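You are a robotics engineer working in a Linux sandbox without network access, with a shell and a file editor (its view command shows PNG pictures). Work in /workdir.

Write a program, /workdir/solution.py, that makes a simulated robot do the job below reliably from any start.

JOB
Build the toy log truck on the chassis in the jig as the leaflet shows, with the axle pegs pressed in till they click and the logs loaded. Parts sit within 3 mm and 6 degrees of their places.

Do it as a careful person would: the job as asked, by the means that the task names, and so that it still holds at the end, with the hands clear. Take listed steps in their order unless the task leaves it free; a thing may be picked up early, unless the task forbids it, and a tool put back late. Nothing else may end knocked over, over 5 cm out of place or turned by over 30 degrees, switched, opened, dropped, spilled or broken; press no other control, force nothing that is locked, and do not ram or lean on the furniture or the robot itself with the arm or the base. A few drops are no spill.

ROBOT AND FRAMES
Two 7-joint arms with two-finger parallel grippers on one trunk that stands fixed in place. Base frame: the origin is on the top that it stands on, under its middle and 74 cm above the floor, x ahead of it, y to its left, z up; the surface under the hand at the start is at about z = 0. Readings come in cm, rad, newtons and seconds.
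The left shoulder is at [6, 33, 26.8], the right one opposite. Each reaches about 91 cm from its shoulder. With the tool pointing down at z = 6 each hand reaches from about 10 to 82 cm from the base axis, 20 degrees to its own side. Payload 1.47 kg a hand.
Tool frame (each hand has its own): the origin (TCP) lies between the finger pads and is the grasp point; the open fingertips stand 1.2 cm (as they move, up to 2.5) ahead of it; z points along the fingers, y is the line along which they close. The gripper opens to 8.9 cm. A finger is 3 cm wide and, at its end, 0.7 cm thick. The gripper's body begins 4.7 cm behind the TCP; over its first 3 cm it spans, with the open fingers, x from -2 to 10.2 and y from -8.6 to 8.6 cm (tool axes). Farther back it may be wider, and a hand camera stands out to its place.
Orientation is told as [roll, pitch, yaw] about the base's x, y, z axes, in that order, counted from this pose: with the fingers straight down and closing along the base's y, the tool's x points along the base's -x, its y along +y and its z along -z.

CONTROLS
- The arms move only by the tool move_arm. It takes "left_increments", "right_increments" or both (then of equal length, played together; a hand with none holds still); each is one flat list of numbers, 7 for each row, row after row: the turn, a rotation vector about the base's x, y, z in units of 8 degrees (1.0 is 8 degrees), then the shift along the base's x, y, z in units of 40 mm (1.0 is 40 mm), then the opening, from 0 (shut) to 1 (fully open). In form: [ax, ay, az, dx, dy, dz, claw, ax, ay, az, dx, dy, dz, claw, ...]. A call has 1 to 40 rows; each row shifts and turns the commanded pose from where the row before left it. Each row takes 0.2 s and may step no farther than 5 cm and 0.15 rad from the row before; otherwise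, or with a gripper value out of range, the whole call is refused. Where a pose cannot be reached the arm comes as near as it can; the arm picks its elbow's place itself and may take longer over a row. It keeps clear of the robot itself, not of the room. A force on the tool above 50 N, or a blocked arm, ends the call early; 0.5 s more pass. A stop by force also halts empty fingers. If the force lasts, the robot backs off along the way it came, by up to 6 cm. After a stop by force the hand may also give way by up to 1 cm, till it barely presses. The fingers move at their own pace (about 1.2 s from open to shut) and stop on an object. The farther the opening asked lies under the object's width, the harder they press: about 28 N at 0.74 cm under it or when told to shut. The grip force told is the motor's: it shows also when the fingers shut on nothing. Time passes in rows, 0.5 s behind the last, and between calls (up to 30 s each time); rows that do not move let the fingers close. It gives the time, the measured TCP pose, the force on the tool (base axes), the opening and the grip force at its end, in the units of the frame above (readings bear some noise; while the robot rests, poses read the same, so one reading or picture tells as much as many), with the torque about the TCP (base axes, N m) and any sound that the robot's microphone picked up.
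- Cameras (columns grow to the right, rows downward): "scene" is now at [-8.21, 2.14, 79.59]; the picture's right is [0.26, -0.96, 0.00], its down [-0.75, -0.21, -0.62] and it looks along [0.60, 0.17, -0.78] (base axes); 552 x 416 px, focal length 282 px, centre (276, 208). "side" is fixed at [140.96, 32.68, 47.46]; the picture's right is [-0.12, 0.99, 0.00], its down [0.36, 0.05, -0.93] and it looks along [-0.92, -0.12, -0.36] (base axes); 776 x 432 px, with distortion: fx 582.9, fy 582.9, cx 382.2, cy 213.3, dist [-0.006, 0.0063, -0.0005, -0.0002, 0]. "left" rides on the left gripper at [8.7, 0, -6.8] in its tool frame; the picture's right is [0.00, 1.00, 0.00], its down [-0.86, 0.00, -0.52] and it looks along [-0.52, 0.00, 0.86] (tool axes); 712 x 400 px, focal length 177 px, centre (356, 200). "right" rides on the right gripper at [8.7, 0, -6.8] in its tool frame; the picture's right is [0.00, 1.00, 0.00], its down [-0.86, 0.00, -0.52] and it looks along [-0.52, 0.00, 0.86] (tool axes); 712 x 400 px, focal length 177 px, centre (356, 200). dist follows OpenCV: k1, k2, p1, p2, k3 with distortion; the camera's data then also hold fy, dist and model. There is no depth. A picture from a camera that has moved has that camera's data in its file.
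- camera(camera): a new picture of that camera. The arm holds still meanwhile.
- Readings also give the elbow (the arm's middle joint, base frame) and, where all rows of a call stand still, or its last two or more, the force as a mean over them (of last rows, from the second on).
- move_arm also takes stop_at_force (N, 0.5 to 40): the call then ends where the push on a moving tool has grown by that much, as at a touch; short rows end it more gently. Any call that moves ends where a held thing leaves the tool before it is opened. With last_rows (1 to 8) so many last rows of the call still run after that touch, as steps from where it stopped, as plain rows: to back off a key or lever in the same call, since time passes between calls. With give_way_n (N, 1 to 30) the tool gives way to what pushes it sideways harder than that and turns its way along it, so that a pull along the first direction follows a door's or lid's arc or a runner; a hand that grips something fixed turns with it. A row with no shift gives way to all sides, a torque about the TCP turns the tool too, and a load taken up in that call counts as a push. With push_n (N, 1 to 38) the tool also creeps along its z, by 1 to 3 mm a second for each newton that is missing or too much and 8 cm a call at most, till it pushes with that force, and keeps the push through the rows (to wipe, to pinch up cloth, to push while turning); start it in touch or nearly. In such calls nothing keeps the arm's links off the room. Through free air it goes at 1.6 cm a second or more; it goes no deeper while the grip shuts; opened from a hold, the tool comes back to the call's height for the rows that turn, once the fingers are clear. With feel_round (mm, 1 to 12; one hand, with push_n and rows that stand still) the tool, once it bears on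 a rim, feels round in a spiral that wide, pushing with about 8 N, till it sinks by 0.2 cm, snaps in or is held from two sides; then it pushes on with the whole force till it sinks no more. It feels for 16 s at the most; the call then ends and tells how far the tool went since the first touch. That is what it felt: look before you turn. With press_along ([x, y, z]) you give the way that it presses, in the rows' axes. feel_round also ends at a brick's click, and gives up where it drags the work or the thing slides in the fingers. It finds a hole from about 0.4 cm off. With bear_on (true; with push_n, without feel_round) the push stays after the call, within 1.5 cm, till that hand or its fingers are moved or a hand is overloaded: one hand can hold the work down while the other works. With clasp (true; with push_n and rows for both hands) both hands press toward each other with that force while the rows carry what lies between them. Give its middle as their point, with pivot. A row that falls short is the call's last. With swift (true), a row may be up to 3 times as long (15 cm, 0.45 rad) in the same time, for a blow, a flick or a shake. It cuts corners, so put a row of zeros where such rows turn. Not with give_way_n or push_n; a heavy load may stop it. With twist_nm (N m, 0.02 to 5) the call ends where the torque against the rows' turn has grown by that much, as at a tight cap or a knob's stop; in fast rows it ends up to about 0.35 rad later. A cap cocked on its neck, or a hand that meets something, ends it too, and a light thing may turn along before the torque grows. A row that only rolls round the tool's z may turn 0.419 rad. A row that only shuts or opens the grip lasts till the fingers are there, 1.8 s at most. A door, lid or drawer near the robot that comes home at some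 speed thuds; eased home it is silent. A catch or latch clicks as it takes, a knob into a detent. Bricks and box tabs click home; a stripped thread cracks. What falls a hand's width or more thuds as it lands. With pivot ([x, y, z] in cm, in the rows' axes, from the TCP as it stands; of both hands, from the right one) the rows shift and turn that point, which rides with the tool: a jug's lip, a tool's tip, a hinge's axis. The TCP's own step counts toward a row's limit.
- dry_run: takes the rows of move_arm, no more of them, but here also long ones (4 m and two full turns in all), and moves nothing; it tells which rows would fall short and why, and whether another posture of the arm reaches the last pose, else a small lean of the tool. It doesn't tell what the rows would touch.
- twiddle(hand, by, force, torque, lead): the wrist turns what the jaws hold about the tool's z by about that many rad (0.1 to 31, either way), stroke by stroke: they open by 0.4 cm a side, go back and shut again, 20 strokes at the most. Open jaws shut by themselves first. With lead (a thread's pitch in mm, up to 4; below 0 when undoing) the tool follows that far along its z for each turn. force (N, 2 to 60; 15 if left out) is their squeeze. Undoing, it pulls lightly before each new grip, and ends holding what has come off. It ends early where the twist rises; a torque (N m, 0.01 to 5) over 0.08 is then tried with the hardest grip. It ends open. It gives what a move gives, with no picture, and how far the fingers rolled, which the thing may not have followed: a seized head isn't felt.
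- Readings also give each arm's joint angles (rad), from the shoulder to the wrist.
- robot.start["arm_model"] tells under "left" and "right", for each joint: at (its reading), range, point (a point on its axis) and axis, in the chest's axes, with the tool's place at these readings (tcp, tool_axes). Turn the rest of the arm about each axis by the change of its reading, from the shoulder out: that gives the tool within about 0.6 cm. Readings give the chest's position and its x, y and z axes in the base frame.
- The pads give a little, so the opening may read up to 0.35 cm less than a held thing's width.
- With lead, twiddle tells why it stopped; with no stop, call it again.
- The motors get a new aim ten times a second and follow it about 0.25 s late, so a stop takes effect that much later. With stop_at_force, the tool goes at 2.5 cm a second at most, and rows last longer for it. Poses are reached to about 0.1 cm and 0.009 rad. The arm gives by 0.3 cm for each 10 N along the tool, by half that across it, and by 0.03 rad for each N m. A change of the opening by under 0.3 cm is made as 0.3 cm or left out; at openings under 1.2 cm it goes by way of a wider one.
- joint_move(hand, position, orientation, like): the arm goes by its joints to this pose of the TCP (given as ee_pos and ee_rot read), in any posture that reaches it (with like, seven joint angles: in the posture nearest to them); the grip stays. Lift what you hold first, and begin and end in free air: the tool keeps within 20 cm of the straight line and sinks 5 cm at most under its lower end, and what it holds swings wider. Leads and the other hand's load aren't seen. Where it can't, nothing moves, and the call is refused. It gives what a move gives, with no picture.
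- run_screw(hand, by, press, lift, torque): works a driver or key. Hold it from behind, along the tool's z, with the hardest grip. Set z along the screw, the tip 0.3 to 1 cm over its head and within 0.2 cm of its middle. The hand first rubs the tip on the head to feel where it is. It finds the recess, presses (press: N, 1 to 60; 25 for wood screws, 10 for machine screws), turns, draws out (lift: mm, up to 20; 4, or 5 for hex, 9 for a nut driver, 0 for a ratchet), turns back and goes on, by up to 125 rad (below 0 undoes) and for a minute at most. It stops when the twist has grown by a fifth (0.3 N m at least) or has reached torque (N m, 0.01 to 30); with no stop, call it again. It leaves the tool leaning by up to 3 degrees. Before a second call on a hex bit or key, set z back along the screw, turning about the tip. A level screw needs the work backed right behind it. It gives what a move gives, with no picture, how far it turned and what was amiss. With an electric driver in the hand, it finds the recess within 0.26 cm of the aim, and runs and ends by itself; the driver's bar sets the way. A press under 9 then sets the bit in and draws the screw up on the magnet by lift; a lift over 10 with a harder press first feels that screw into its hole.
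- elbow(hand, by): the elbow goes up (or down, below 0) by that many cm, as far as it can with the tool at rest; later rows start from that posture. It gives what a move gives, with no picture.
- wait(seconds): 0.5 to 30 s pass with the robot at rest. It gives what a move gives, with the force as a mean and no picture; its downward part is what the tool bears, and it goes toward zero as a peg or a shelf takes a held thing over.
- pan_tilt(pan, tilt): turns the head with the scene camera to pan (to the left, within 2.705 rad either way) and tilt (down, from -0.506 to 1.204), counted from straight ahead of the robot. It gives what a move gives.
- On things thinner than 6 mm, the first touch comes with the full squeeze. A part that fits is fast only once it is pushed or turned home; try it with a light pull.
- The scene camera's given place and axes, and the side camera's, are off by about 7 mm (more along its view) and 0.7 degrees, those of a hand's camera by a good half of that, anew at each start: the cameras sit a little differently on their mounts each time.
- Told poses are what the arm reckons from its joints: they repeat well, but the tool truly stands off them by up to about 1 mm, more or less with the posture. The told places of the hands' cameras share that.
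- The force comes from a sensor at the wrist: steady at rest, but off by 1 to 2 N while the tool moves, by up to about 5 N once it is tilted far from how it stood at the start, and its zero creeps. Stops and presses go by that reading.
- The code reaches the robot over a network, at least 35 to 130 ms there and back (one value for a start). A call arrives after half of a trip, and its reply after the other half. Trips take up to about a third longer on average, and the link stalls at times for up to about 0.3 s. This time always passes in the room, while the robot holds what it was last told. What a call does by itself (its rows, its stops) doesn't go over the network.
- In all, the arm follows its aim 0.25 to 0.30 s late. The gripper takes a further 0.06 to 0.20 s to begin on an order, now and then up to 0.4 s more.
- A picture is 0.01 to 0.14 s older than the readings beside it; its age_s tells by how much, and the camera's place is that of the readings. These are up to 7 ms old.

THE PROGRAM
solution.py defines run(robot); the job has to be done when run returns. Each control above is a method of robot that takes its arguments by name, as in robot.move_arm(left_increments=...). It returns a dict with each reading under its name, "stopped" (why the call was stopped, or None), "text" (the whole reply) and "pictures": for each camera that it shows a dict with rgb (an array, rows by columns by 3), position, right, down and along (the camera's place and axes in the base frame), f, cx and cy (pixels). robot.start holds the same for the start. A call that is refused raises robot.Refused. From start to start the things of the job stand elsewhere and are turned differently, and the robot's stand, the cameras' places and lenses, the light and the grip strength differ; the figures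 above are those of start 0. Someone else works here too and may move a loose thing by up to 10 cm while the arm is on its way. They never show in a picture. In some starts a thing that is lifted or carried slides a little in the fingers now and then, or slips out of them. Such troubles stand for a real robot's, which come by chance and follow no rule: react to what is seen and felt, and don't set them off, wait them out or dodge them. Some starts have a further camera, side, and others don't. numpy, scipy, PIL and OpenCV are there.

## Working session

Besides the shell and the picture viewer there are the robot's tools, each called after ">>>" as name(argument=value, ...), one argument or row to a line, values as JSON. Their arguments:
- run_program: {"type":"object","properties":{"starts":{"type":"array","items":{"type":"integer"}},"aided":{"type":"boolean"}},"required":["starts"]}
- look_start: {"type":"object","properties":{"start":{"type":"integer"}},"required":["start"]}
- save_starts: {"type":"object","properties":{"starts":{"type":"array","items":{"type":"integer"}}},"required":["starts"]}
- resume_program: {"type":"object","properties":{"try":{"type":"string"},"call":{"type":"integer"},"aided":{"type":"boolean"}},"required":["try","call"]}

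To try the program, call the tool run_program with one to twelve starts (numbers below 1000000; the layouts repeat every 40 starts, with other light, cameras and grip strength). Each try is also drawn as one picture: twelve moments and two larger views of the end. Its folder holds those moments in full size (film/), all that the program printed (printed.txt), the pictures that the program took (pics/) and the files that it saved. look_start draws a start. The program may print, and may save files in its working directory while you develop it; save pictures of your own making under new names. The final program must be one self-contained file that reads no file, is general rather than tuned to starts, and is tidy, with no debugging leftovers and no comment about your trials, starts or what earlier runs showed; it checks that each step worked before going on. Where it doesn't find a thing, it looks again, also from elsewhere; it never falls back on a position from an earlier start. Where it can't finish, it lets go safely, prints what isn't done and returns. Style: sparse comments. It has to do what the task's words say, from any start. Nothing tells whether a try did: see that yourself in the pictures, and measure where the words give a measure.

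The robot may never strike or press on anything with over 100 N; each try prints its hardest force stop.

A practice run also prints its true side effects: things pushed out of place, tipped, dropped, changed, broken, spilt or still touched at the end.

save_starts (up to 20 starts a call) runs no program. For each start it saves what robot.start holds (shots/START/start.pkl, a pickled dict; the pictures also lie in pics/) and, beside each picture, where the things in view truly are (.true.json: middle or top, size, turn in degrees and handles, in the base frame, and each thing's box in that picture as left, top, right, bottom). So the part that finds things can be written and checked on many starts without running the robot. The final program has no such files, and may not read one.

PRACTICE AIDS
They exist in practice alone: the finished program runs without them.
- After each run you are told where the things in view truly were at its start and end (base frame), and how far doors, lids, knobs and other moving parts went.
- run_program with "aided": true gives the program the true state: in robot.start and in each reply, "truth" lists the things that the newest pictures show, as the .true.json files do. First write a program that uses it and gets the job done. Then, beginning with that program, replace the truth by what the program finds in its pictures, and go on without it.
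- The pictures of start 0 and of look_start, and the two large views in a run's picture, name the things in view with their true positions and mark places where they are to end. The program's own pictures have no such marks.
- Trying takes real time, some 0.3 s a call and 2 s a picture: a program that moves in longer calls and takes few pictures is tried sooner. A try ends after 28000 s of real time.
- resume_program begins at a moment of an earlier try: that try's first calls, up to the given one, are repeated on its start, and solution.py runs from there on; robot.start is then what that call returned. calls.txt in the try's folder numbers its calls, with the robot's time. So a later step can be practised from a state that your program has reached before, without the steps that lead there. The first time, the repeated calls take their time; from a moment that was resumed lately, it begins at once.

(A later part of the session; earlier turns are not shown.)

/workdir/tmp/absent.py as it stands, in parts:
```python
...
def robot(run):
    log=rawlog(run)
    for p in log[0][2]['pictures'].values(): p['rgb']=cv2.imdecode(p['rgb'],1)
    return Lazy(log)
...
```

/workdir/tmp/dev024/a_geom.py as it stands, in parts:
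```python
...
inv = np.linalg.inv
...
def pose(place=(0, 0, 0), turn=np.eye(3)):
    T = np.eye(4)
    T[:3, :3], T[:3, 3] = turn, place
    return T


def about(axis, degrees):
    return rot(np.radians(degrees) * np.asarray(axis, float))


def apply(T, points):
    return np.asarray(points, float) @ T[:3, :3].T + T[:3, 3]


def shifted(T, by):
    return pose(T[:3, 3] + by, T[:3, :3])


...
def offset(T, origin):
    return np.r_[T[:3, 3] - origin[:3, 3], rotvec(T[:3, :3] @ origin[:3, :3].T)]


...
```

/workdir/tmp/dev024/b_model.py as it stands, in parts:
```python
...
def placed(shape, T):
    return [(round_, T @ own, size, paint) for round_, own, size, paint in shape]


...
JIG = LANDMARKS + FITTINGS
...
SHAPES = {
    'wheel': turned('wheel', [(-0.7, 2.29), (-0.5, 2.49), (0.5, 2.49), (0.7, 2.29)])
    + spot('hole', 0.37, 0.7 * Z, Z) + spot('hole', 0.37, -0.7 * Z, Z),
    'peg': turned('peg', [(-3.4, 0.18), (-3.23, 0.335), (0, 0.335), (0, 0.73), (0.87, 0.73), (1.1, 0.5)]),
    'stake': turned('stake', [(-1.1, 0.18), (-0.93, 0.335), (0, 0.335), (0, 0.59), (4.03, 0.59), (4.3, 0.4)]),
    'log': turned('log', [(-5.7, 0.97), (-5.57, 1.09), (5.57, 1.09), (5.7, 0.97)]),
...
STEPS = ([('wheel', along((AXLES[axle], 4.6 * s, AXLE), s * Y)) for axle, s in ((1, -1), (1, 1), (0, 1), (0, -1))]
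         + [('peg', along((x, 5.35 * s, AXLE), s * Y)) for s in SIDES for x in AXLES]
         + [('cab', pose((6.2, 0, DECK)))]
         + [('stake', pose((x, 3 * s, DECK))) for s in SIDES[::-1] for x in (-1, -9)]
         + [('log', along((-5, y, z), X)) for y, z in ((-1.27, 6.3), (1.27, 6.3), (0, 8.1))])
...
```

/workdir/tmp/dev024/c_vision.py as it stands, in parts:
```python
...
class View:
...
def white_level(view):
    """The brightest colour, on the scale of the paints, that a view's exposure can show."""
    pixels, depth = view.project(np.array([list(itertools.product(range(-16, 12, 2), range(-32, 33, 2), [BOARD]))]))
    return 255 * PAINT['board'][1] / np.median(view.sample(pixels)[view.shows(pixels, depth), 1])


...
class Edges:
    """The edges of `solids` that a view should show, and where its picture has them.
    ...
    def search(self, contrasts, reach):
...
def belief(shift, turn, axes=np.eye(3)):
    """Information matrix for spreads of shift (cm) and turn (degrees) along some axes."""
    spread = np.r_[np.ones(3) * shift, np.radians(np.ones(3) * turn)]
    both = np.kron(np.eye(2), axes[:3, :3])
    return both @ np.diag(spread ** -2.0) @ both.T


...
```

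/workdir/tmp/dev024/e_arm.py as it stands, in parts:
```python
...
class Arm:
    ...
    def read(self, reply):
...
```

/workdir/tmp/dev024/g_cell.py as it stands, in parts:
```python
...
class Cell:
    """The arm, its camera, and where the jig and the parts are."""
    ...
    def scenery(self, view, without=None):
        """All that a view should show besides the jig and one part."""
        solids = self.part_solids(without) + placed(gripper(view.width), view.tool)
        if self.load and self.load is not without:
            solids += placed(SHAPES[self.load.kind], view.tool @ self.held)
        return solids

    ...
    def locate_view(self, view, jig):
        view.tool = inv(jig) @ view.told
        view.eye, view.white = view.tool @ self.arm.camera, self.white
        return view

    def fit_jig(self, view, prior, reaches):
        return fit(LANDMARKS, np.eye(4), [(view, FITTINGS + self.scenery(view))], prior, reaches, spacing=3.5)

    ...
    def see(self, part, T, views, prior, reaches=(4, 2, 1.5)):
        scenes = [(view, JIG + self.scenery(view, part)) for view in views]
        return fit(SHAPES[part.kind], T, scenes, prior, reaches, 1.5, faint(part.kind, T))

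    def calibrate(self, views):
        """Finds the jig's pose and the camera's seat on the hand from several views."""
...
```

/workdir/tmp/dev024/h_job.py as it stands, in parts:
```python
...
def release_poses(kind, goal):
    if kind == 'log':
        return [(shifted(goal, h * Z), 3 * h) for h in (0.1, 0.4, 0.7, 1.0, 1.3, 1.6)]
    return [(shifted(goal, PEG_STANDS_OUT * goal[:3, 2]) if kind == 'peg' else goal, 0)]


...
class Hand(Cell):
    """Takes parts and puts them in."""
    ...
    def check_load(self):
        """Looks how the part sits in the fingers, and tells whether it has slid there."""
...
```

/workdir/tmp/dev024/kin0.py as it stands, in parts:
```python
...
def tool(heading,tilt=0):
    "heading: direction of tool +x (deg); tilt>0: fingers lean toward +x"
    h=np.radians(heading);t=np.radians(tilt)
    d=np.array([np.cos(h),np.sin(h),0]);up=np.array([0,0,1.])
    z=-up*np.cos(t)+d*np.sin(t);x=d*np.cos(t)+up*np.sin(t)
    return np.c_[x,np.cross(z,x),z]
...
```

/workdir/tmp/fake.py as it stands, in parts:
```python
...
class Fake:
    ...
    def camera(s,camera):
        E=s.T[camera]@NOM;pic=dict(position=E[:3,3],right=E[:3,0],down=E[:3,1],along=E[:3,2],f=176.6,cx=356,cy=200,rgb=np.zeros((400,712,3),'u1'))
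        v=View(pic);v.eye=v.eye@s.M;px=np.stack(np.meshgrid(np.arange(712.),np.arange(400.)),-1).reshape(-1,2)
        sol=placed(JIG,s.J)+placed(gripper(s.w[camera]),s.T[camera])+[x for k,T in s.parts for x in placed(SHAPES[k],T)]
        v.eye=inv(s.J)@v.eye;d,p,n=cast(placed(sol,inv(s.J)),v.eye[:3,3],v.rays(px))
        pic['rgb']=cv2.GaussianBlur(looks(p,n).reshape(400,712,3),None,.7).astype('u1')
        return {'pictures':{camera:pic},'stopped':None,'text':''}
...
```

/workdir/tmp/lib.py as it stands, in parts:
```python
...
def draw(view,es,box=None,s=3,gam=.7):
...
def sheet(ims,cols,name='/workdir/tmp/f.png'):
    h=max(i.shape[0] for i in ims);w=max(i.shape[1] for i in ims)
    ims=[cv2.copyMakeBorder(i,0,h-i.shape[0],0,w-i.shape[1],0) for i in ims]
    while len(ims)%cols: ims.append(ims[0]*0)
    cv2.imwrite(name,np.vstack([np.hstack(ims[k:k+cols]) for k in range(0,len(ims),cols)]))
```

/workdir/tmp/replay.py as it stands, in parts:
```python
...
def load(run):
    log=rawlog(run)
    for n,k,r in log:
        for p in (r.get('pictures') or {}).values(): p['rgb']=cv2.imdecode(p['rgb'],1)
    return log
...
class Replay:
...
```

```bash
cd /workdir && cp fin/solution.py solution.py && cat tmp/replay.py | head -40; cat runs/025_start229/pics/205_left.json; echo; grep -v -e ' creep ' -e ' stock ' runs/026_start229/notes.txt | grep -e JIG -e 'peg' -e SLID -e SETBACK | cut -c1-190 | head -60; sed -n 170,224p runs/025_start229/calls.txt | awk '{printf "%s:%s:%s ",$1,$2,substr($4,1,3)}'
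```

```text
exec(open('/workdir/tmp/lib.py').read())
def rawlog(run):
    f=open((glob.glob(f'/workdir/runs/{run}/log.pkl')+glob.glob(f'/workdir/runs/{run}*/log.pkl'))[0],'rb');log=[]
    while True:
        try: e=pickle.load(f)
        except Exception: return log
        log+=e if isinstance(e,list) else [e]
def load(run):
    log=rawlog(run)
    for n,k,r in log:
        for p in (r.get('pictures') or {}).values(): p['rgb']=cv2.imdecode(p['rgb'],1)
    return log
class End(Exception): pass
class Replay:
    class Refused(Exception): pass
    def __init__(s,log): s.log=log;s.start=log[0][2];s.i=0
    def __getattr__(s,name):
        def call(**k):
            s.i+=1
            if s.i>=len(s.log) or s.log[s.i][0]!=name: raise End(f'{s.i} {name}')
            if 'refused' in s.log[s.i][2]: raise s.Refused(s.log[s.i][2]['refused'])
            return s.log[s.i][2]
        return call
def survey_views(log,hand='left'):
    "calibrated cell and a view for each picture of that hand, by call number"
    c=Cell(Replay(log));c.jig=rough_jig([View(log[0][2]['pictures'][n]) for n in('scene','left','right')])[1]
    vs={};w=8.87;c.arm.camera=NOM
    for i,(n,k,r) in enumerate(log):
        w=r.get(hand+'_width',w)
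        if n=='camera' and hand in r['pictures']: v=View(r['pictures'][hand]);v.width=w;vs[i]=v
    first=list(vs.values())[:5]
    c.jig=c.jig@c.fit_jig(c.locate_view(first[0],c.jig),belief(2,3),(14,8,4,2))[0]
    c.calibrate(first)
    for v in vs.values():
        e,v.support=c.fit_jig(c.locate_view(v,c.jig),belief(.04,.07),(2,1.5));c.locate_view(v,c.jig@e)
    return c,vs
def crop(v,p,r=3.0,s=None,marks=()):
    px,d=v.project(np.array(p,float));h=int(r*v.f[0]/d);s=s or 200/h
    M=np.array([[s,0,200-s*px[0]],[0,s,200-s*px[1]]])
    im=cv2.warpAffine(v.rgb[...,::-1],M,(400,400),flags=cv2.INTER_CUBIC).clip(0,255);im=(255*(im/255)**.7).astype('u1')
{"position": [47.86, 26.16, 12.15], "right": [-0.7069, -0.7073, -0.0019], "down": [-0.6046, 0.6029, 0.5206], "along": [-0.3671, 0.3691, -0.8538], "f": 176.6, "cx": 356.0, "cy": 200.0, "age_s": 0.032}
[20 35s] JIG [54.11, 28.61, -0.03] [ 0.04  0.04 44.9 ] cam [ 8.89 -0.07 -6.78] [0.89 0.86 0.95 0.83 0.83]
[36 83s] SETBACK the wheel slipped out of the fingers 0.00
[71 149s] SETBACK the wheel is not where it was 0.00
[204 358s] SETBACK the wheel does not sit in its place 0.00
[289 501s] TAKE peg [  6.5  -19.     3.21] px -1.20 depth 1.15 head -90 lean 15 roll 0 st 0.86 bend 0.70 tw 44 cost 2.3 w 1.46 room 1.6
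[292 506s] pick <-0.02 -0.02 0.03 t91 y-178> peg [-0.04 -0.01 -0.03] [ 1.4  0.  -0.3] 0.98 jig [ 0.02 -0.01  0.  ] 0.80
[297 514s] held <-0.00 -0.03 -0.01 t90 y-181> peg [0.07 0.01 0.07] [ 1.1  0.  -0.5] 0.98 jig [ 0.04 -0.07  0.08] 0.91
[306 524s] insert peg [-0.01 -0.04  0.02] [-0.4 -0.1 -0.4] 0.03 F [ 0.6 -6.9 -0.3] w 1.45
[323 544s] pressed peg [-0.01  0.22 -0.01] [-0.6 -0.3 -0.1] 1.00 F [ 0.6 -8.7 -0.6] w 0.0
[327 548s] TAKE peg [ 11.5  -19.     3.21] px -1.20 depth 1.15 head -90 lean 15 roll 0 st 0.91 bend 0.80 tw 47 cost 2.4 w 1.46 room 1.6
[330 552s] pick <0.00 0.08 0.01 t91 y-178> peg [-0.04 -0.03 -0.01] [ 1.6  0.  -0.5] 0.99 jig [ 0.01 -0.03  0.03] 0.82
[336 560s] held <-0.02 0.00 -0.04 t90 y-179> peg [0.05 0.01 0.06] [ 1.1  0.  -0.3] 0.97 jig [ 0.02 -0.05  0.01] 0.87
[344 569s] insert peg [-0.03 -0.05  0.05] [-0.3 -0.4 -0.1] 0.04 F [ 2.3 -5.9 -0.8] w 1.45
[361 589s] pressed peg [0.02 0.2  0.04] [-0.2 -0.1 -0.2] 1.00 F [  1.9 -10.1   0.2] w 0.0
[365 593s] TAKE peg [ 6.5  19.    3.21] px 0.95 depth 1.15 head -90 lean 0 roll 0 st 0.52 bend 0.52 tw 66 cost 1.8 w 1.46 room 1.6
[368 597s] pick <-0.00 0.02 0.06 t91 y-179> peg [ 0.06  0.03 -0.02] [ 1.7  0.  -1.5] 0.96 jig [-0.01  0.01 -0.03] 0.98
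[374 606s] held <-0.05 -0.01 -0.06 t90 y-179> peg [ 0.03 -0.    0.1 ] [-0.6 -0.  -0.1] 0.96 jig [-0.01 -0.04 -0.03] 0.80
[388 620s] insert peg [-0.02  0.02 -0.02] [0.7 0.2 0.2] -0.00 F [-0.5  7.3  0.1] w 1.45
[403 637s] pressed peg [-0.01 -0.11 -0.02] [0.4 0.3 0. ] 1.00 F [-0.1  8.6  0.8] w 0.0
[407 641s] TAKE peg [11.5  19.    3.21] px 0.95 depth 1.15 head -90 lean 0 roll 0 st 0.59 bend 0.58 tw 68 cost 1.9 w 1.46 room 1.6
[410 646s] pick <-0.06 -0.00 0.06 t91 y-179> peg [ 0.07  0.06 -0.03] [ 1.4  0.  -1.7] 0.97 jig [ 0.   -0.   -0.02] 0.97
[415 654s] held <-0.00 0.09 -0.10 t90 y-179> peg [0.05 0.02 0.12] [-2.   0.   0.9] 0.94 jig [ 0.02 -0.    0.03] 0.84
[421 662s] insert peg [ 0.02  0.04 -0.06] [-0.1  0.2  0.1] 0.04 F [1.3 4.6 0.1] w 1.45
[437 681s] pressed peg [ 0.04 -0.16  0.02] [0.3 0.1 0.3] 1.00 F [0.8 9.  1.5] w 0.0
[450 706s] SLID <-0.05 0.04 0.00 t0 y90> cab [ 0.02  0.01 -0.41] [ 0.1 -0.6  0. ] 0.78 jig [ 0.   -0.04  0.01] 0.67
[475 735s] SETBACK the stake slipped out of the fingers 0.00
170:244.6:cam 171:247.2:mov 172:248.0:mov 173:249.5:mov 174:252.6:mov 175:253.6:mov 176:253.8:cam 177:254.7:mov 178:256.1:mov 179:257.0:mov 180:257.9:mov 181:259.2:mov 182:259.3:cam 183:260.2:mov 184:261.1:mov 185:261.9:mov 186:263.6:mov 187:264.4:mov 188:265.3:mov 189:266.6:mov 190:266.7:cam 191:267.6:mov 192:269.2:mov 193:270.1:mov 194:270.9:mov 195:271.8:mov 196:272.7:mov 197:273.5:mov 198:274.4:mov 199:275.3:mov 200:276.3:mov 201:276.5:cam 202:277.4:mov 203:278.9:mov 204:279.8:mov 205:280.7:mov 206:281.5:mov 207:282.6:mov 208:282.7:cam 209:283.6:mov 210:285.2:mov 211:286.1:mov 212:286.9:mov 213:288.0:mov 214:288.1:cam 215:289.1:mov 216:289.9:mov 217:291.5:mov 218:292.3:mov 219:293.2:mov 220:294.1:mov 221:295.1:mov 222:295.2:cam 223:296.2:mov 224:297.6:mov 
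```

```bash
cd /workdir && cat tmp/lib.py | head -30; cat > tmp/p229.py <<'EOF'
exec(open('/workdir/tmp/replay.py').read())
import json
np.set_printoptions(precision=2,suppress=True,linewidth=200)
log=load('026_start229');R=Replay(log);c=Cell(R)
nom=c.arm.camera.copy()
def vw(n,w):
    d=json.load(open(f'/workdir/runs/025_start229/pics/{n:03d}_left.json'));d['rgb']=cv2.imread(f'/workdir/runs/025_start229/pics/{n:03d}_left.png')[...,::-1]
    v=View(d);v.told=v.eye@inv(nom);v.width=w;return v
c.jig=pose((54.11,28.61,-.03),about(Z,44.9));v=vw(6,8.87);c.locate_view(v,c.jig);c.white=white_level(v)
c.calibrate([vw(n,8.87) for n in (8,12,18,21,23)]);print(c.jig[:3,3],c.arm.camera[:3,3])
wheels=[p for p in c.parts if p.kind=='wheel']
for p,(k,T) in zip(wheels,STEPS): p.pose=T
pegs=[p for p in c.parts if p.kind=='peg'];pegs[0].pose=STEPS[4][1];pegs[1].pose=STEPS[5][1]
peg=pegs[2];goal=STEPS[6][1];print('goal',goal[:3,3])
def look(n,w):
    v=c.locate_view(vw(n,w),c.jig);e,v.support=c.fit_jig(v,belief(.04,.07),(2,1.5));return c.locate_view(v,c.jig@e),e
v,e=look(198,3.06);T,s=c.see(peg,peg.pose,[v],belief(.15,3));print('pick',offset(T,peg.pose)[:3],np.degrees(offset(T,peg.pose)[3:]),s,'tool',v.tool[:3,3])
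peg.pose=None;G=None
for n in (205,211,219,231,239,245,253,261,267,275,283):
    v,e=look(n,1.45)
    if G is None: G=inv(v.tool)@shifted(goal,4.7*Y)
    T,s=c.see(peg,v.tool@G,[v],belief(.4,8),(6,3,1.5))
    if n<220: G=inv(v.tool)@T
    T=v.tool@G;peg.pose=T;c.load=None
    W,sw=c.see(wheels[2],STEPS[2][1],[v],belief(.2,6),(6,3,1.5));peg.pose=None
    print(n,f'{v.support:.2f}',e[:3,3],'tool',v.tool[:3,3],'peg sh',T[:3,3]-goal[:3,3],'tip',apply(T,-3.4*Z)-goal[:3,3],f'{s:.2f}','inhand',G[:3,3],G[:3,2],'wheel',offset(W,STEPS[2][1])[:3],W[:3,2],f'{sw:.2f}')
EOF
export OMP_NUM_THREADS=1 OPENBLAS_NUM_THREADS=1; timeout 300 python3 tmp/p229.py
```

```text
import sys,glob,pickle,time
for f in sorted(glob.glob('/workdir/dev/[a-h]_*.py')): exec(compile(open(f).read(),f,'exec'))
np.set_printoptions(precision=3,suppress=True,linewidth=170)
NOM=pose((8.64,0,-6.86),np.array([[0,-.8557,-.5174],[1,0,0],[0,-.5174,.8557]]));NOM[:3,:3]=Rotation.from_matrix(NOM[:3,:3]).as_matrix()
def draw(view,es,box=None,s=3,gam=.7):
    x0,y0,x1,y1=box or (0,0,*view.size)
    im=cv2.resize(view.rgb[y0:y1,x0:x1,::-1].astype('u1'),None,fx=s,fy=s,interpolation=cv2.INTER_CUBIC)
    im=(255*(im/255.)**gam).astype('u1')
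    for e in es:
        for p,n,d,w in zip(e.pixels,e.across,e.shift,e.weight):
            a=(p-[x0,y0]+.5)*s-.5;b=a+n*d*s
            if w>.1: cv2.line(im,tuple((a*16).astype(int)),tuple((b*16).astype(int)),(0,255,255),1,cv2.LINE_AA,4)
            cv2.circle(im,tuple((a*16).astype(int)),14,(0,255,0) if w>.1 else (0,0,255),-1,cv2.LINE_AA,4)
    return im
def sheet(ims,cols,name='/workdir/tmp/f.png'):
    h=max(i.shape[0] for i in ims);w=max(i.shape[1] for i in ims)
    ims=[cv2.copyMakeBorder(i,0,h-i.shape[0],0,w-i.shape[1],0) for i in ims]
    while len(ims)%cols: ims.append(ims[0]*0)
    cv2.imwrite(name,np.vstack([np.hstack(ims[k:k+cols]) for k in range(0,len(ims),cols)]))
[54.07 28.58  0.17] [ 8.9  -0.06 -6.96]
goal [-6.2   5.35  3.9 ]
pick [ 0.06  0.07 -0.  ] [ 0.74  0.01 -1.68] 0.9506478796167686 tool [ 6.49 20.36  8.93]
205 0.79 [-0.02 -0.01 -0.03] tool [-6.09 11.4   5.18] peg sh [0.13 4.65 0.03] tip [0.16 1.26 0.28] 0.73 inhand [ 1.41 -0.02  1.24] [-1.    0.01  0.08] wheel [-0.01  0.04  0.04] [-0.    1.    0.01] 0.93
211 0.71 [-0.02  0.02 -0.02] tool [-6.2  10.92  5.14] peg sh [0.01 4.19 0.07] tip [ 0.03  0.8  -0.13] 0.74 inhand [ 1.43 -0.02  1.11] [-1.    0.01 -0.01] wheel [0.1  0.   0.04] [-0.01  1.    0.01] 0.96
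219 0.69 [-0.02  0.   -0.  ] tool [-6.23 10.91  4.98] peg sh [-0.03  4.06  0.09] tip [-0.01  0.67 -0.07] 0.65 inhand [ 1.53 -0.01  0.93] [-1.    0.01 -0.  ] wheel [ 0.1  -0.03  0.05] [-0.01  1.    0.01] 0.94
231 0.87 [-0.01  0.02 -0.01] tool [-6.2   9.05  5.15] peg sh [-0.    2.22  0.24] tip [-0.01 -1.17  0.04] 0.27 inhand [ 1.53 -0.01  0.93] [-1.    0.01 -0.  ] wheel [0.   0.27 0.29] [-0.01  0.99  0.15] 0.47
239 0.88 [-0.03  0.03 -0.02] tool [-6.39  9.01  4.96] peg sh [-0.18  2.18  0.05] tip [-0.16 -1.21 -0.15] 0.24 inhand [ 1.53 -0.01  0.93] [-1.    0.01 -0.  ] wheel [-0.11  0.26  0.19] [0.   1.   0.08] 0.57
245 0.88 [-0.03  0.02 -0.01] tool [-6.02  8.94  5.15] peg sh [0.17 2.11 0.23] tip [ 0.17 -1.28  0.01] 0.19 inhand [ 1.53 -0.01  0.93] [-1.    0.01 -0.  ] wheel [0.17 0.25 0.26] [0.04 1.   0.09] 0.51
253 0.65 [-0.01  0.02 -0.02] tool [-6.3   8.82  5.04] peg sh [-0.1   2.    0.13] tip [-0.09 -1.4  -0.08] 0.18 inhand [ 1.53 -0.01  0.93] [-1.    0.01 -0.  ] wheel [-0.08  0.22  0.18] [0.03 1.   0.08] 0.61
261 0.89 [ 0.01  0.06 -0.02] tool [-6.07  8.96  4.95] peg sh [0.13 2.14 0.04] tip [ 0.14 -1.25 -0.18] 0.34 inhand [ 1.53 -0.01  0.93] [-1.    0.01 -0.  ] wheel [0.09 0.08 0.07] [ 0.01  1.   -0.05] 0.98
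267 0.88 [0.   0.04 0.01] tool [-6.19  9.08  4.83] peg sh [ 0.    2.25 -0.08] tip [ 0.   -1.14 -0.3 ] 0.27 inhand [ 1.53 -0.01  0.93] [-1.    0.01 -0.  ] wheel [-0.    0.2   0.32] [-0.    0.99  0.13] 0.58
275 0.86 [-0.01  0.01 -0.01] tool [-6.42  9.16  5.15] peg sh [-0.22  2.34  0.22] tip [-0.22 -1.05 -0.02] 0.23 inhand [ 1.53 -0.01  0.93] [-1.    0.01 -0.  ] wheel [ 0.04 -0.03  0.02] [-0.08  0.99  0.08] 0.27
283 0.86 [-0.    0.04 -0.  ] tool [-6.04  9.01  5.15] peg sh [0.16 2.19 0.22] tip [ 0.17 -1.2  -0.03] 0.15 inhand [ 1.53 -0.01  0.93] [-1.    0.01 -0.  ] wheel [0.01 0.02 0.21] [-0.04  1.    0.09] 0.52
```

```bash
cd /workdir && cat > tmp/probe.py <<'EOF'
def run(robot):
    s = robot.start
    print({k: s[k] for k in s if k.startswith('left_') and 'joint' not in k and 'elbow' not in k})
    for t in robot.camera(camera='left')['truth']:
        if ('peg' in t['name'] or 'wheel' in t['name']) and abs(t['centre'][0] - 46) < 4 and abs(t['centre'][1] - 28) < 4:
            print({k: v for k, v in t.items() if k != 'box'})
EOF
cp tmp/probe.py solution.py
```

```text
(no output)
```

>>> resume_program(
  try="025_start229",
  call=175,
  aided=true,
)

```text
start 229: the program ran to its end; ended at 254 s after 1 calls; force stops 0; side effects: truck peg is still touched; picture: runs/027_start229/film.png
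truly, at the start (base frame, cm): log truck cab middle [62.6, -2.4, 4.3], turned 8.0 degrees; walnut truck wheel middle [66.8, 15.9, 3.9], turned 45.0 degrees; walnut truck wheel middle [41.3, 41.3, 3.9], turned 45.0 degrees; walnut truck wheel middle [61.1, 10.2, 3.9], turned 45.0 degrees; walnut truck wheel middle [35.7, 35.7, 3.9], turned 45.0 degrees; red stake middle [72.1, 10.6, 4.3], turned 135.0 degrees; red stake middle [68.2, 6.7, 4.3], turned 135.0 degrees; red stake middle [76.0, 6.7, 4.3], turned 135.0 degrees; red stake middle [72.1, 2.8, 4.3], turned 135.0 degrees; oak toy log middle [31.2, 41.7, 2.5], turned 135.0 degrees; oak toy log middle [27.3, 45.6, 2.5], turned 135.0 degrees; oak toy log middle [39.3, 54.0, 2.5], turned 135.0 degrees; headed axle peg middle [74.9, 24.1, 3.2], turned -136.0 degrees; headed axle peg middle [49.6, 49.4, 3.2], turned -135.0 degrees; headed axle peg middle [71.3, 20.6, 3.2], turned -136.0 degrees; headed axle peg middle [46.1, 45.9, 3.2], turned -135.0 degrees
truly, at the end (base frame, cm): log truck cab middle [62.6, -2.4, 4.3], turned 8.0 degrees; walnut truck wheel middle [62.0, 30.1, 3.9], turned -135.0 degrees; walnut truck wheel middle [55.5, 36.6, 3.9], turned -135.0 degrees; walnut truck wheel middle [53.0, 21.0, 3.9], turned 46.0 degrees; walnut truck wheel middle [46.4, 27.5, 3.9], turned 45.0 degrees; red stake middle [72.1, 10.6, 4.3], turned 135.0 degrees; red stake middle [68.2, 6.7, 4.3], turned 135.0 degrees; red stake middle [76.0, 6.7, 4.3], turned 135.0 degrees; red stake middle [72.1, 2.8, 4.3], turned 135.0 degrees; oak toy log middle [31.2, 41.7, 2.5], turned 135.0 degrees; oak toy log middle [27.3, 45.6, 2.5], turned 135.0 degrees; oak toy log middle [39.3, 54.0, 2.5], turned 135.0 degrees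; headed axle peg middle [61.7, 30.4, 3.9], turned -133.0 degrees; headed axle peg middle [49.6, 49.4, 3.2], turned -134.0 degrees; headed axle peg middle [52.7, 21.3, 3.9], turned -133.0 degrees; headed axle peg middle [43.5, 30.6, 3.9], turned -134.0 degrees
{'left_ee_pos': [41.79, 32.32, 5.27], 'left_ee_rot': [-0.002, -0.005, 2.356], 'left_force': [0.2, -0.1, -0.1], 'left_wrist_torque': [0.01, 0.03, 0.01], 'left_width': 1.45, 'left_grasp_force': 20.4}
{'name': 'walnut truck wheel', 'centre': [46.4, 27.5, 3.9], 'size': [5.0, 5.0, 1.4], 'yaw': 45.0, 'tilt': 90, 'foot_top_z': [0.8, 7.0]}
{'name': 'headed axle peg', 'centre': [43.5, 30.6, 3.9], 'size': [1.5, 1.5, 4.5], 'yaw': -134.0, 'tilt': 90, 'foot_top_z': [3.0, 4.9]}
```

>>> resume_program(
  try="025_start229",
  call=189,
  aided=true,
)

```text
start 229: the program ran to its end; ended at 267 s after 1 calls; force stops 0; side effects: truck peg is still touched; picture: runs/028_start229/film.png
truly, at the start (base frame, cm): log truck cab middle [62.6, -2.4, 4.3], turned 8.0 degrees; walnut truck wheel middle [66.8, 15.9, 3.9], turned 45.0 degrees; walnut truck wheel middle [41.3, 41.3, 3.9], turned 45.0 degrees; walnut truck wheel middle [61.1, 10.2, 3.9], turned 45.0 degrees; walnut truck wheel middle [35.7, 35.7, 3.9], turned 45.0 degrees; red stake middle [72.1, 10.6, 4.3], turned 135.0 degrees; red stake middle [68.2, 6.7, 4.3], turned 135.0 degrees; red stake middle [76.0, 6.7, 4.3], turned 135.0 degrees; red stake middle [72.1, 2.8, 4.3], turned 135.0 degrees; oak toy log middle [31.2, 41.7, 2.5], turned 135.0 degrees; oak toy log middle [27.3, 45.6, 2.5], turned 135.0 degrees; oak toy log middle [39.3, 54.0, 2.5], turned 135.0 degrees; headed axle peg middle [74.9, 24.1, 3.2], turned -136.0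 degrees; headed axle peg middle [49.6, 49.4, 3.2], turned -135.0 degrees; headed axle peg middle [71.3, 20.6, 3.2], turned -136.0 degrees; headed axle peg middle [46.1, 45.9, 3.2], turned -135.0 degrees
truly, at the end (base frame, cm): log truck cab middle [62.6, -2.4, 4.3], turned 8.0 degrees; walnut truck wheel middle [62.0, 30.1, 3.9], turned -135.0 degrees; walnut truck wheel middle [55.5, 36.6, 3.9], turned -135.0 degrees; walnut truck wheel middle [53.0, 21.0, 3.9], turned 46.0 degrees; walnut truck wheel middle [46.5, 27.5, 3.9], turned 46.0 degrees; red stake middle [72.1, 10.6, 4.3], turned 135.0 degrees; red stake middle [68.2, 6.7, 4.3], turned 135.0 degrees; red stake middle [76.0, 6.7, 4.3], turned 135.0 degrees; red stake middle [72.1, 2.8, 4.3], turned 135.0 degrees; oak toy log middle [31.2, 41.7, 2.5], turned 135.0 degrees; oak toy log middle [27.3, 45.6, 2.5], turned 135.0 degrees; oak toy log middle [39.3, 54.0, 2.5], turned 135.0 degrees; headed axle peg middle [49.6, 49.4, 3.2], turned -134.0 degrees; headed axle peg middle [43.7, 30.2, 3.8], turned -120.0 degrees; log truck chassis middle [54.1, 28.6, 4.7], turned 136.0 degrees; log truck board middle [52.3, 26.9, 1.8], turned 135.0 degrees
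{'left_ee_pos': [42.03, 31.88, 5.07], 'left_ee_rot': [0.0, -0.04, 2.351], 'left_force': [0.1, 0.1, -0.4], 'left_wrist_torque': [-0.01, 0.02, 0.0], 'left_width': 1.45, 'left_grasp_force': 20.3}
{'name': 'walnut truck wheel', 'centre': [46.5, 27.5, 3.9], 'size': [5.0, 5.0, 1.4], 'yaw': 46.0, 'tilt': 90, 'foot_top_z': [0.9, 6.9]}
{'name': 'headed axle peg', 'centre': [43.7, 30.2, 3.8], 'size': [1.5, 1.5, 4.5], 'yaw': -120.0, 'tilt': 94, 'foot_top_z': [2.7, 4.9]}
```

>>> resume_program(
  try="025_start229",
  call=199,
  aided=true,
)

```text
start 229: the program ran to its end; ended at 275 s after 1 calls; force stops 0; side effects: truck peg is still touched; picture: runs/029_start229/film.png
truly, at the start (base frame, cm): log truck cab middle [62.6, -2.4, 4.3], turned 8.0 degrees; walnut truck wheel middle [66.8, 15.9, 3.9], turned 45.0 degrees; walnut truck wheel middle [41.3, 41.3, 3.9], turned 45.0 degrees; walnut truck wheel middle [61.1, 10.2, 3.9], turned 45.0 degrees; walnut truck wheel middle [35.7, 35.7, 3.9], turned 45.0 degrees; red stake middle [72.1, 10.6, 4.3], turned 135.0 degrees; red stake middle [68.2, 6.7, 4.3], turned 135.0 degrees; red stake middle [76.0, 6.7, 4.3], turned 135.0 degrees; red stake middle [72.1, 2.8, 4.3], turned 135.0 degrees; oak toy log middle [31.2, 41.7, 2.5], turned 135.0 degrees; oak toy log middle [27.3, 45.6, 2.5], turned 135.0 degrees; oak toy log middle [39.3, 54.0, 2.5], turned 135.0 degrees; headed axle peg middle [74.9, 24.1, 3.2], turned -136.0 degrees; headed axle peg middle [49.6, 49.4, 3.2], turned -135.0 degrees; headed axle peg middle [71.3, 20.6, 3.2], turned -136.0 degrees; headed axle peg middle [46.1, 45.9, 3.2], turned -135.0 degrees
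truly, at the end (base frame, cm): log truck cab middle [62.6, -2.4, 4.3], turned 8.0 degrees; walnut truck wheel middle [62.0, 30.1, 3.9], turned -135.0 degrees; walnut truck wheel middle [55.5, 36.6, 3.9], turned -135.0 degrees; walnut truck wheel middle [53.0, 21.0, 3.9], turned 46.0 degrees; walnut truck wheel middle [46.5, 27.4, 4.2], turned 51.0 degrees; red stake middle [72.1, 10.6, 4.3], turned 135.0 degrees; red stake middle [68.2, 6.7, 4.3], turned 135.0 degrees; red stake middle [76.0, 6.7, 4.3], turned 135.0 degrees; red stake middle [72.1, 2.8, 4.3], turned 135.0 degrees; oak toy log middle [31.2, 41.7, 2.5], turned 135.0 degrees; oak toy log middle [27.3, 45.6, 2.5], turned 135.0 degrees; oak toy log middle [39.3, 54.0, 2.5], turned 135.0 degrees; headed axle peg middle [49.6, 49.4, 3.2], turned -134.0 degrees; headed axle peg middle [45.2, 28.7, 4.0], turned -114.0 degrees; log truck chassis middle [54.1, 28.6, 4.7], turned 136.0 degrees; log truck board middle [52.3, 26.9, 1.8], turned 135.0 degrees
{'left_ee_pos': [43.61, 30.29, 5.21], 'left_ee_rot': [0.002, -0.058, 2.353], 'left_force': [-5.6, 5.8, 1.2], 'left_wrist_torque': [0.06, 0.12, 0.01], 'left_width': 1.45, 'left_grasp_force': 20.3}
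{'name': 'walnut truck wheel', 'centre': [46.5, 27.4, 4.2], 'size': [5.0, 5.0, 1.4], 'yaw': 51.0, 'tilt': 88, 'foot_top_z': [1.1, 7.2]}
{'name': 'headed axle peg', 'centre': [45.2, 28.7, 4.0], 'size': [1.5, 1.5, 4.5], 'yaw': -114.0, 'tilt': 96, 'foot_top_z': [2.8, 5.2]}
```

```bash
cd /workdir && cp fin/solution.py solution.py
```

```text
(no output)
```

```bash
cd /workdir && cat > tmp/p229b.py <<'EOF'
src=open('/workdir/tmp/p229.py').read();exec(src[:src.index("v,e=look(198")])
h=Hand(R);h.__dict__.update(c.__dict__)
h.note=lambda tag,p,T,ref,val,v:print('  ',tag,offset(T,ref)[:3],np.degrees(offset(T,ref)[3:]),f'{val:.2f}')
plan=h.plan(peg,release_poses('peg',goal));print(inv(plan.grip)[:3,3],inv(plan.grip)[:3,2])
h.held=inv(plan.grip);h.load=peg;h.pinch=plan.pinch
ims=[]
for n in (205,211,219,231,239,245,253):
    v,e=look(n,1.45);h.look=lambda:v
    T=v.tool@h.held
    E=Edges(v,placed(SHAPES['peg'],v.tool@inv(plan.grip)),JIG+h.scenery(v,peg),3,1.5,True)
    ims.append(draw(v,[E],(326,170,386,260),8))
    s=h.check_load();print(n,s,'held',h.held[:3,3],h.held[:3,2],'toolpitch',v.tool[:3,2])
sheet(ims[:4],4)
EOF
export OMP_NUM_THREADS=1 OPENBLAS_NUM_THREADS=1; timeout 300 python3 tmp/p229b.py
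```

```text
[54.07 28.58  0.17] [ 8.9  -0.06 -6.96]
goal [-6.2   5.35  3.9 ]
[ 1.4  -0.    1.35] [-1. -0. -0.]
   held [0.02 0.02 0.17] [-1.8   0.    0.23] 0.96
205 False held [ 1.38 -0.02  1.18] [-1.    0.    0.03] toolpitch [-0.    0.01 -1.  ]
   held [-0.   -0.    0.02] [-0.39  0.    0.08] 0.95
211 False held [ 1.37 -0.02  1.16] [-1.    0.01  0.04] toolpitch [ 0.    0.05 -1.  ]
   held [-0.01  0.    0.06] [-0.58  0.    0.07] 0.97
219 False held [ 1.37 -0.02  1.1 ] [-1.    0.01  0.05] toolpitch [-0.    0.04 -1.  ]
   held [0.   0.   0.01] [-0.11  0.   -0.  ] 1.00
231 False held [ 1.37 -0.02  1.09] [-1.    0.01  0.05] toolpitch [ 0.01  0.05 -1.  ]
   held [0.01 0.   0.01] [-0.12  0.    0.  ] 1.00
239 False held [ 1.37 -0.03  1.07] [-1.    0.01  0.05] toolpitch [-0.    0.06 -1.  ]
   held [-0.01  0.    0.02] [-0.11  0.   -0.  ] 1.00
245 False held [ 1.36 -0.02  1.06] [-1.    0.01  0.05] toolpitch [-0.    0.06 -1.  ]
   held [0.01 0.   0.01] [-0.12  0.    0.  ] 1.00
253 False held [ 1.36 -0.03  1.05] [-1.    0.01  0.06] toolpitch [ 0.    0.06 -1.  ]
```

View /workdir/tmp/f.png

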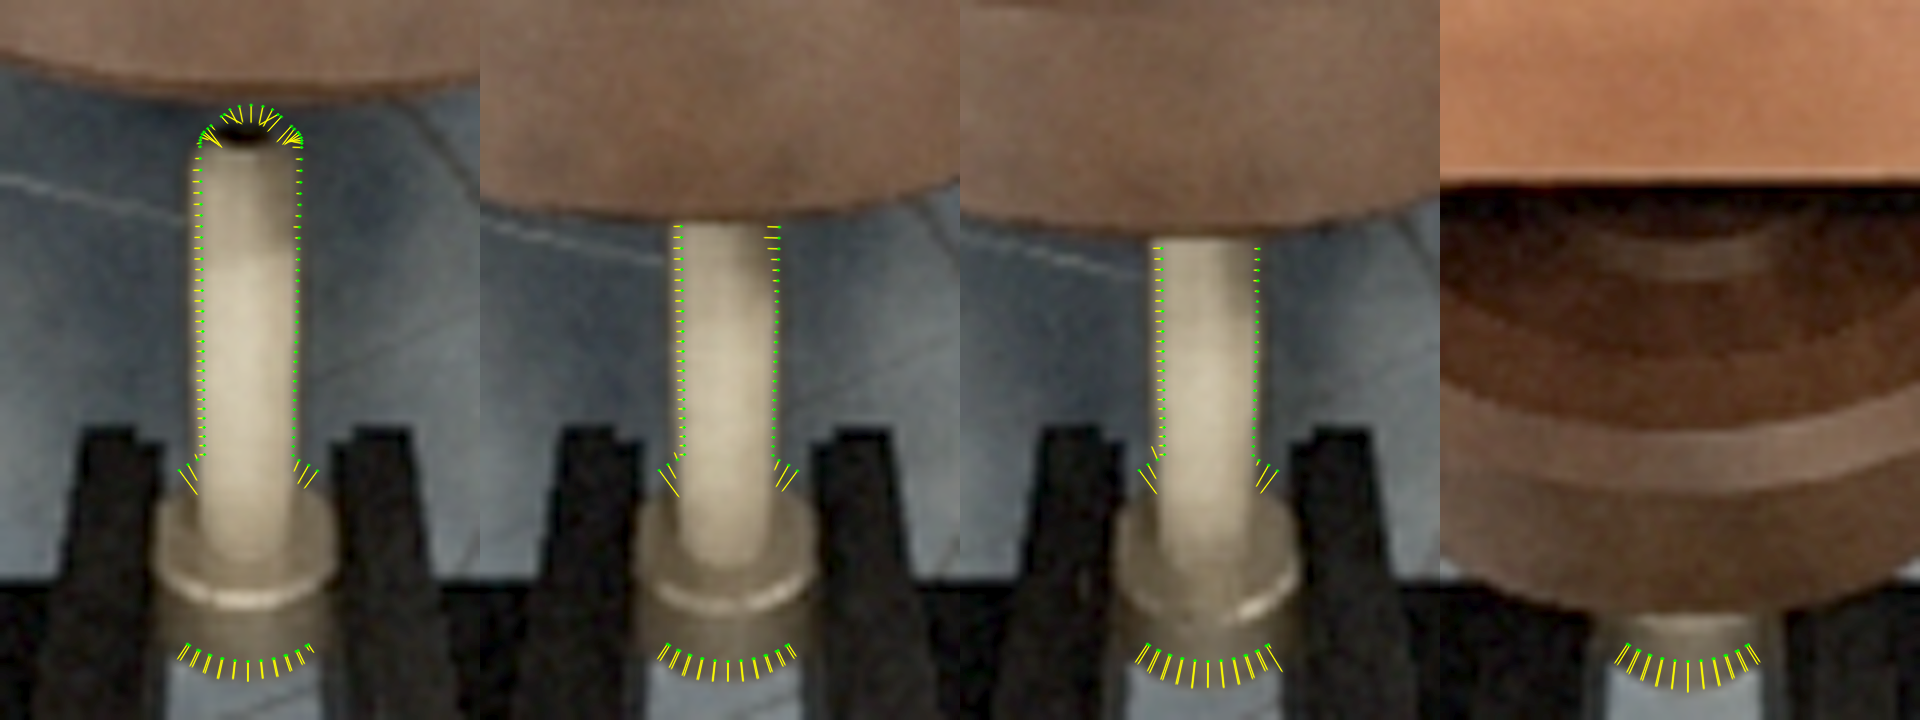

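```bash
cd /workdir && cat > tmp/pegstat.py <<'EOF'
import glob,re,numpy as np
np.set_printoptions(precision=2,suppress=True,linewidth=200)
rows=[]
for f in sorted(glob.glob('runs/0[12]*/notes.txt')):
    if int(f[5:8])<10: continue
    L=open(f).read().split('\n');cur=None
    for l in L:
        v=[np.array(x.split(),float) for x in re.findall(r'\[([-\d. e]+)\]',l)]
        if 'JIG' in l: jz=float(re.search(r'JIG \[.*, (.*?)\]',l)[1])
        if 'TAKE' in l: cur=dict(run=f[5:-10],held=[],ins=[],side=np.sign(v[0][1]),slid=0,jz=jz,w=float(re.search(r' w (\S+)',l)[1])) if 'TAKE peg' in l else None;rows+=[cur]*(cur is not None)
        elif cur is None: continue
        elif ' held ' in l: cur['held'].append((v[0],v[1]))
        elif ' pick ' in l: cur['pick']=v[0],v[1]
        elif 'SLID' in l: cur['slid']=1;print(cur['run'],l[:90])
        elif ' insert ' in l: cur['ins'].append((float(re.search(r'\] (-?\d\.\d\d) F',l)[1]),v[0],v[2]))
rows=[r for r in rows if r['ins'] and r['held']]
print(len(rows),'pegs;',sum(len(r['ins'])>1 for r in rows),'with retries')
for r in rows:
    if len(r['ins'])>1: print(r['run'],r['side'],r['jz'],r['w'],'slid',r['slid'],[i[0] for i in r['ins']],[(round(h[0][2],2),h[1][0]) for h in r['held']])
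for s in (-1,1):
    R=[r for r in rows if r['side']==s and len(r['ins'])==1 and not r['slid'] and np.sign(r['ins'][0][2][1])==s]
    A=np.array([[*r['held'][0][0],r['held'][0][1][0],r['jz'],r['pick'][0][1],r['ins'][0][1][2],*r['ins'][0][2]] for r in R])
    print(s,len(R),'dx dy dz pitch jigz picky offz Fx Fy Fz');print(A.mean(0));print(A.std(0));print(A.min(0));print(A.max(0));print('corr Fz',np.corrcoef(A.T)[-1]);print('corr Fx',np.corrcoef(A.T)[-3]);print('corr pitch',np.corrcoef(A.T)[3])
EOF
python3 tmp/pegstat.py
```

```text
019_start130 [252 387s] SLID <0.03 0.01 -0.02 t90 y2> peg [0.02 0.02 0.06] [-4.1 -0.   0.1] 1.05 jig [0
272 pegs; 15 with retries
016_start187 -1.0 -0.04 1.46 slid 0 [1.83, 1.8, 0.0] [(np.float64(0.07), np.float64(1.4)), (np.float64(-0.03), np.float64(-0.8)), (np.float64(-0.1), np.float64(-1.9))]
016_start187 1.0 -0.04 1.46 slid 0 [1.86, 1.85, -0.01] [(np.float64(0.05), np.float64(-3.0)), (np.float64(0.03), np.float64(-0.5)), (np.float64(0.03), np.float64(-0.5))]
016_start192 -1.0 -0.01 1.46 slid 0 [1.86, 1.81, 0.02] [(np.float64(0.05), np.float64(0.7)), (np.float64(-0.09), np.float64(-1.4)), (np.float64(-0.05), np.float64(-1.2))]
016_start192 1.0 -0.01 1.46 slid 0 [1.84, 1.86, 0.03] [(np.float64(0.05), np.float64(-3.5)), (np.float64(0.02), np.float64(-0.9)), (np.float64(0.04), np.float64(-0.7))]
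019_start130 1.0 -0.08 1.46 slid 1 [1.87, 1.86, 0.04] [(np.float64(0.06), np.float64(-4.1)), (np.float64(0.02), np.float64(-1.4)), (np.float64(0.07), np.float64(-1.0)), (np.float64(0.03), np.float64(-0.6))]
019_start50 -1.0 -0.08 1.46 slid 0 [1.81, 1.83, 0.02] [(np.float64(0.1), np.float64(1.0)), (np.float64(-0.06), np.float64(-2.7)), (np.float64(-0.05), np.float64(-2.5))]
019_start50 1.0 -0.08 1.46 slid 0 [1.85, 0.59, 0.46, 0.42, -0.01] [(np.float64(-0.14), np.float64(-1.6)), (np.float64(0.02), np.float64(-0.1)), (np.float64(0.06), np.float64(-0.2)), (np.float64(-0.0), np.float64(-0.0)), (np.float64(-0.0), np.float64(-0.1))]
019_start64 1.0 0.06 1.46 slid 0 [1.83, 1.79, 0.01] [(np.float64(0.09), np.float64(-1.2)), (np.float64(-0.11), np.float64(-0.4)), (np.float64(0.01), np.float64(-0.4))]
021_start90290 -1.0 -0.0 1.46 slid 0 [0.78, 0.8, 0.57, 0.21] [(np.float64(0.14), np.float64(-0.0)), (np.float64(-0.01), np.float64(-0.1)), (np.float64(-0.04), np.float64(-0.1)), (np.float64(0.02), np.float64(-0.1))]
022_start144 -1.0 -0.01 1.46 slid 0 [1.83, 1.77, 0.05] [(np.float64(0.07), np.float64(0.9)), (np.float64(-0.09), np.float64(-2.3)), (np.float64(-0.09), np.float64(-2.7))]
022_start64 1.0 0.08 1.46 slid 0 [1.85, 0.36, 0.04] [(np.float64(0.06), np.float64(-2.3)), (np.float64(0.02), np.float64(-0.4)), (np.float64(0.05), np.float64(-0.1))]
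023_start203 1.0 -0.06 1.46 slid 0 [1.86, 1.83, -0.03] [(np.float64(0.2), np.float64(-1.9)), (np.float64(0.0), np.float64(-0.0)), (np.float64(0.03), np.float64(-0.4))]
023_start209 1.0 0.0 1.46 slid 0 [1.87, 0.43, -0.01] [(np.float64(0.08), np.float64(-1.5)), (np.float64(0.02), np.float64(0.1)), (np.float64(0.03), np.float64(-0.1))]
023_start210 -1.0 -0.01 1.46 slid 0 [1.85, 1.84, 0.04] [(np.float64(0.05), np.float64(0.3)), (np.float64(-0.08), np.float64(-2.6)), (np.float64(-0.03), np.float64(-0.7))]
024_start220 -1.0 -0.03 1.46 slid 0 [1.91, 1.92, 0.02] [(np.float64(0.07), np.float64(0.9)), (np.float64(-0.06), np.float64(-2.8)), (np.float64(-0.03), np.float64(-2.2))]
-1 124 dx dy dz pitch jigz picky offz Fx Fy Fz
[ 0.02  0.    0.03  0.85  0.   -0.01  0.04  0.34 -6.22 -0.38]
[0.02 0.01 0.04 0.48 0.05 0.02 0.03 1.31 1.05 0.66]
[-0.04 -0.02 -0.08 -1.6  -0.09 -0.06 -0.05 -2.1  -9.6  -2.6 ]
[ 0.08  0.03  0.16  2.8   0.15  0.03  0.1   3.6  -3.7   1.5 ]
corr Fz [-0.03 -0.01 -0.01 -0.08 -0.01 -0.01 -0.3  -0.05  0.17  1.  ]
corr Fx [ 0.27  0.17  0.14 -0.01 -0.03 -0.33  0.17  1.    0.04 -0.05]
corr pitch [ 0.41 -0.17  0.14  1.    0.12 -0.15 -0.14 -0.01  0.2  -0.08]
1 121 dx dy dz pitch jigz picky offz Fx Fy Fz
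[ 0.01 -0.    0.05 -0.63 -0.    0.04 -0.04  0.19  7.07  0.72]
[0.03 0.01 0.04 0.73 0.04 0.03 0.03 1.18 1.05 0.84]
[-0.06 -0.06 -0.13 -2.5  -0.09 -0.1  -0.12 -2.6   4.5  -1.7 ]
[ 0.09  0.02  0.18  1.    0.15  0.12  0.02  3.1  10.2   4.5 ]
corr Fz [-0.28  0.   -0.08  0.04  0.06 -0.2  -0.2  -0.3   0.36  1.  ]
corr Fx [ 0.58 -0.1   0.05  0.16 -0.07  0.1   0.17  1.   -0.22 -0.3 ]
corr pitch [ 0.16 -0.7  -0.4   1.    0.09 -0.29 -0.04  0.16  0.12  0.04]
```

```bash
cd /workdir && cat > tmp/pegstat2.py <<'EOF'
import glob,re,numpy as np
np.set_printoptions(precision=3,suppress=True,linewidth=200)
A=[]
for f in sorted(glob.glob('runs/0[12]*/notes.txt')):
    if int(f[5:8])<10: continue
    pick=None
    for l in open(f):
        m=re.search(r'(pick|held) <(\S+) (\S+) (\S+) t(\d+) y\S+> peg (.*)',l)
        if 'TAKE peg' in l: side=np.sign(float(re.findall(r'\[([-\d. e]+)\]',l)[0].split()[1]));ok='w 1.46' in l and ' 3.21' in l
        if not m or not ok: continue
        v=[np.array(x.split(),float) for x in re.findall(r'\[([-\d. e]+)\]',m[6])]
        e=np.array(m.groups()[1:5],float)
        if m[1]=='pick': pick=(e,v)
        elif pick:
            A.append([side,pick[0][2]+pick[1][0][2]-0*pick[1][2][2],pick[0][3],e[2],e[3],v[0][2],-side*v[1][0],side*v[0][1],side*e[1],side*pick[1][0][1]]);pick=None
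A=np.array(A)
print('side, pick true-prior z, pick tilt, held true-est z, held tilt, est dz, est tip-up deg, est out, true-est out, pick est out')
for s in(-1,1):
    B=A[A[:,0]==s];print(len(B));print(B.mean(0));print(B.std(0));print('corr of true-est z',np.corrcoef(B[:,1:].T)[2]);print('corr of true tilt',np.corrcoef(B[:,1:].T)[3])
EOF
python3 tmp/pegstat2.py; grep -h -e SLID runs/0[12]*/notes.txt | sed 's/<.*>//' | cut -d']' -f2-4 | awk '{$1="";print}' | sort | head -50; grep -h 'slipped' runs/0[12]*/notes.txt | awk '{print $5}' | sort | uniq -c
```

```text
side, pick true-prior z, pick tilt, held true-est z, held tilt, est dz, est tip-up deg, est out, true-est out, pick est out
43
[-1.    -0.037 90.628 -0.065 90.279  0.049  0.9   -0.004  0.009  0.006]
[0.    0.062 0.483 0.052 0.498 0.038 0.432 0.011 0.053 0.025]
corr of true-est z [ 0.664  0.026  1.    -0.124 -0.073  0.22  -0.033  0.157  0.341]
corr of true tilt [ 0.106  0.142 -0.124  1.     0.303  0.476 -0.124 -0.152  0.154]
41
[ 1.    -0.001 91.    -0.076 89.902  0.05   0.578 -0.     0.014  0.046]
[0.    0.059 0.    0.067 0.655 0.044 0.996 0.009 0.062 0.026]
corr of true-est z [ 0.424    nan  1.    -0.036 -0.017 -0.199 -0.039 -0.474 -0.023]
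corr of true tilt [-0.111    nan -0.036  1.     0.167 -0.093  0.037  0.125 -0.108]
 cab [ 0. 0.22 -0.26] [ 2.9 -0.1 0.1] 0.94 jig [ 0.02 0.02 -0.
 cab [ 0.01 -0.13 -0.56] [-1.1 0.4 0.2] 1.04 jig [-0.03 0.03 0.02
 cab [ 0.02 0.01 -0.41] [ 0.1 -0.6 0. ] 0.78 jig [ 0. -0.04 0.01
 cab [ 0.17 0.08 -0.21] [-0.1 0.2 0. ] 0.89 jig [-0.05 -0. -0.07
 cab [ 0.28 0. -0.54] [ 0. -3.2 -0. ] 0.74 jig [-0.02 0.03 -0.01
 cab [ 0.6 -0.01 0. ] [-0. -7.6 -0. ] 0.80 jig [-0.01 0.03 -0.03
 cab [-0.02 -0.01 -0.52] [0.2 0.5 0.1] 1.08 jig [-0.03 0.03 -0.
 cab [-0.11 0.04 -0.24] [0.2 2.1 0.2] 0.94 jig [-0.04 -0.04 0.01
 cab [-0.23 0.01 -0.18] [0. 1.9 0. ] 0.90 jig [-0. -0.05 0.02
 cab [-0.79 -0.09 -0.35] [-0.3 7.9 -0.2] 0.96 jig [ 0.01 0.04 -0.03
 log [ 0.03 0.07 -0.2 ] [-0. -7.3 -1.9] 0.71 jig [ 0.06 0.07 -0.08
 peg [0.02 0.02 0.06] [-4.1 -0. 0.1] 1.05 jig [0.03 0.02 0.03
 stake [ 0.16 -0.09 0.19] [-1.8 -3.1 -0. ] 0.94 jig [-0.02 0.01 -0.02
 stake [-0.18 0.17 0.12] [3.1 3.1 0. ] 0.92 jig [-0.02 -0.01 -0.
 wheel [ 0.08 0.05 -0.35] [ 9.7 -0. 2.6] 0.76 jig [ 0.05 0.06 -0.04
 wheel [ 0.09 0.02 -0.39] [ 8.3 -0. 2.1] 0.61 jig [0.05 0.07 0.04
 wheel [-0. 0.05 0.04] [ 4.5 -0. -0. ] 1.01 jig [ 0.01 0.01 -0.03
      7 cab
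     18 log
     18 peg
     17 stake
     22 wheel
numpy/lib/_function_base_impl.py:3065: RuntimeWarning: invalid value encountered in divide
  c /= stddev[:, None]
numpy/lib/_function_base_impl.py:3066: RuntimeWarning: invalid value encountered in divide
  c /= stddev[None, :]
```

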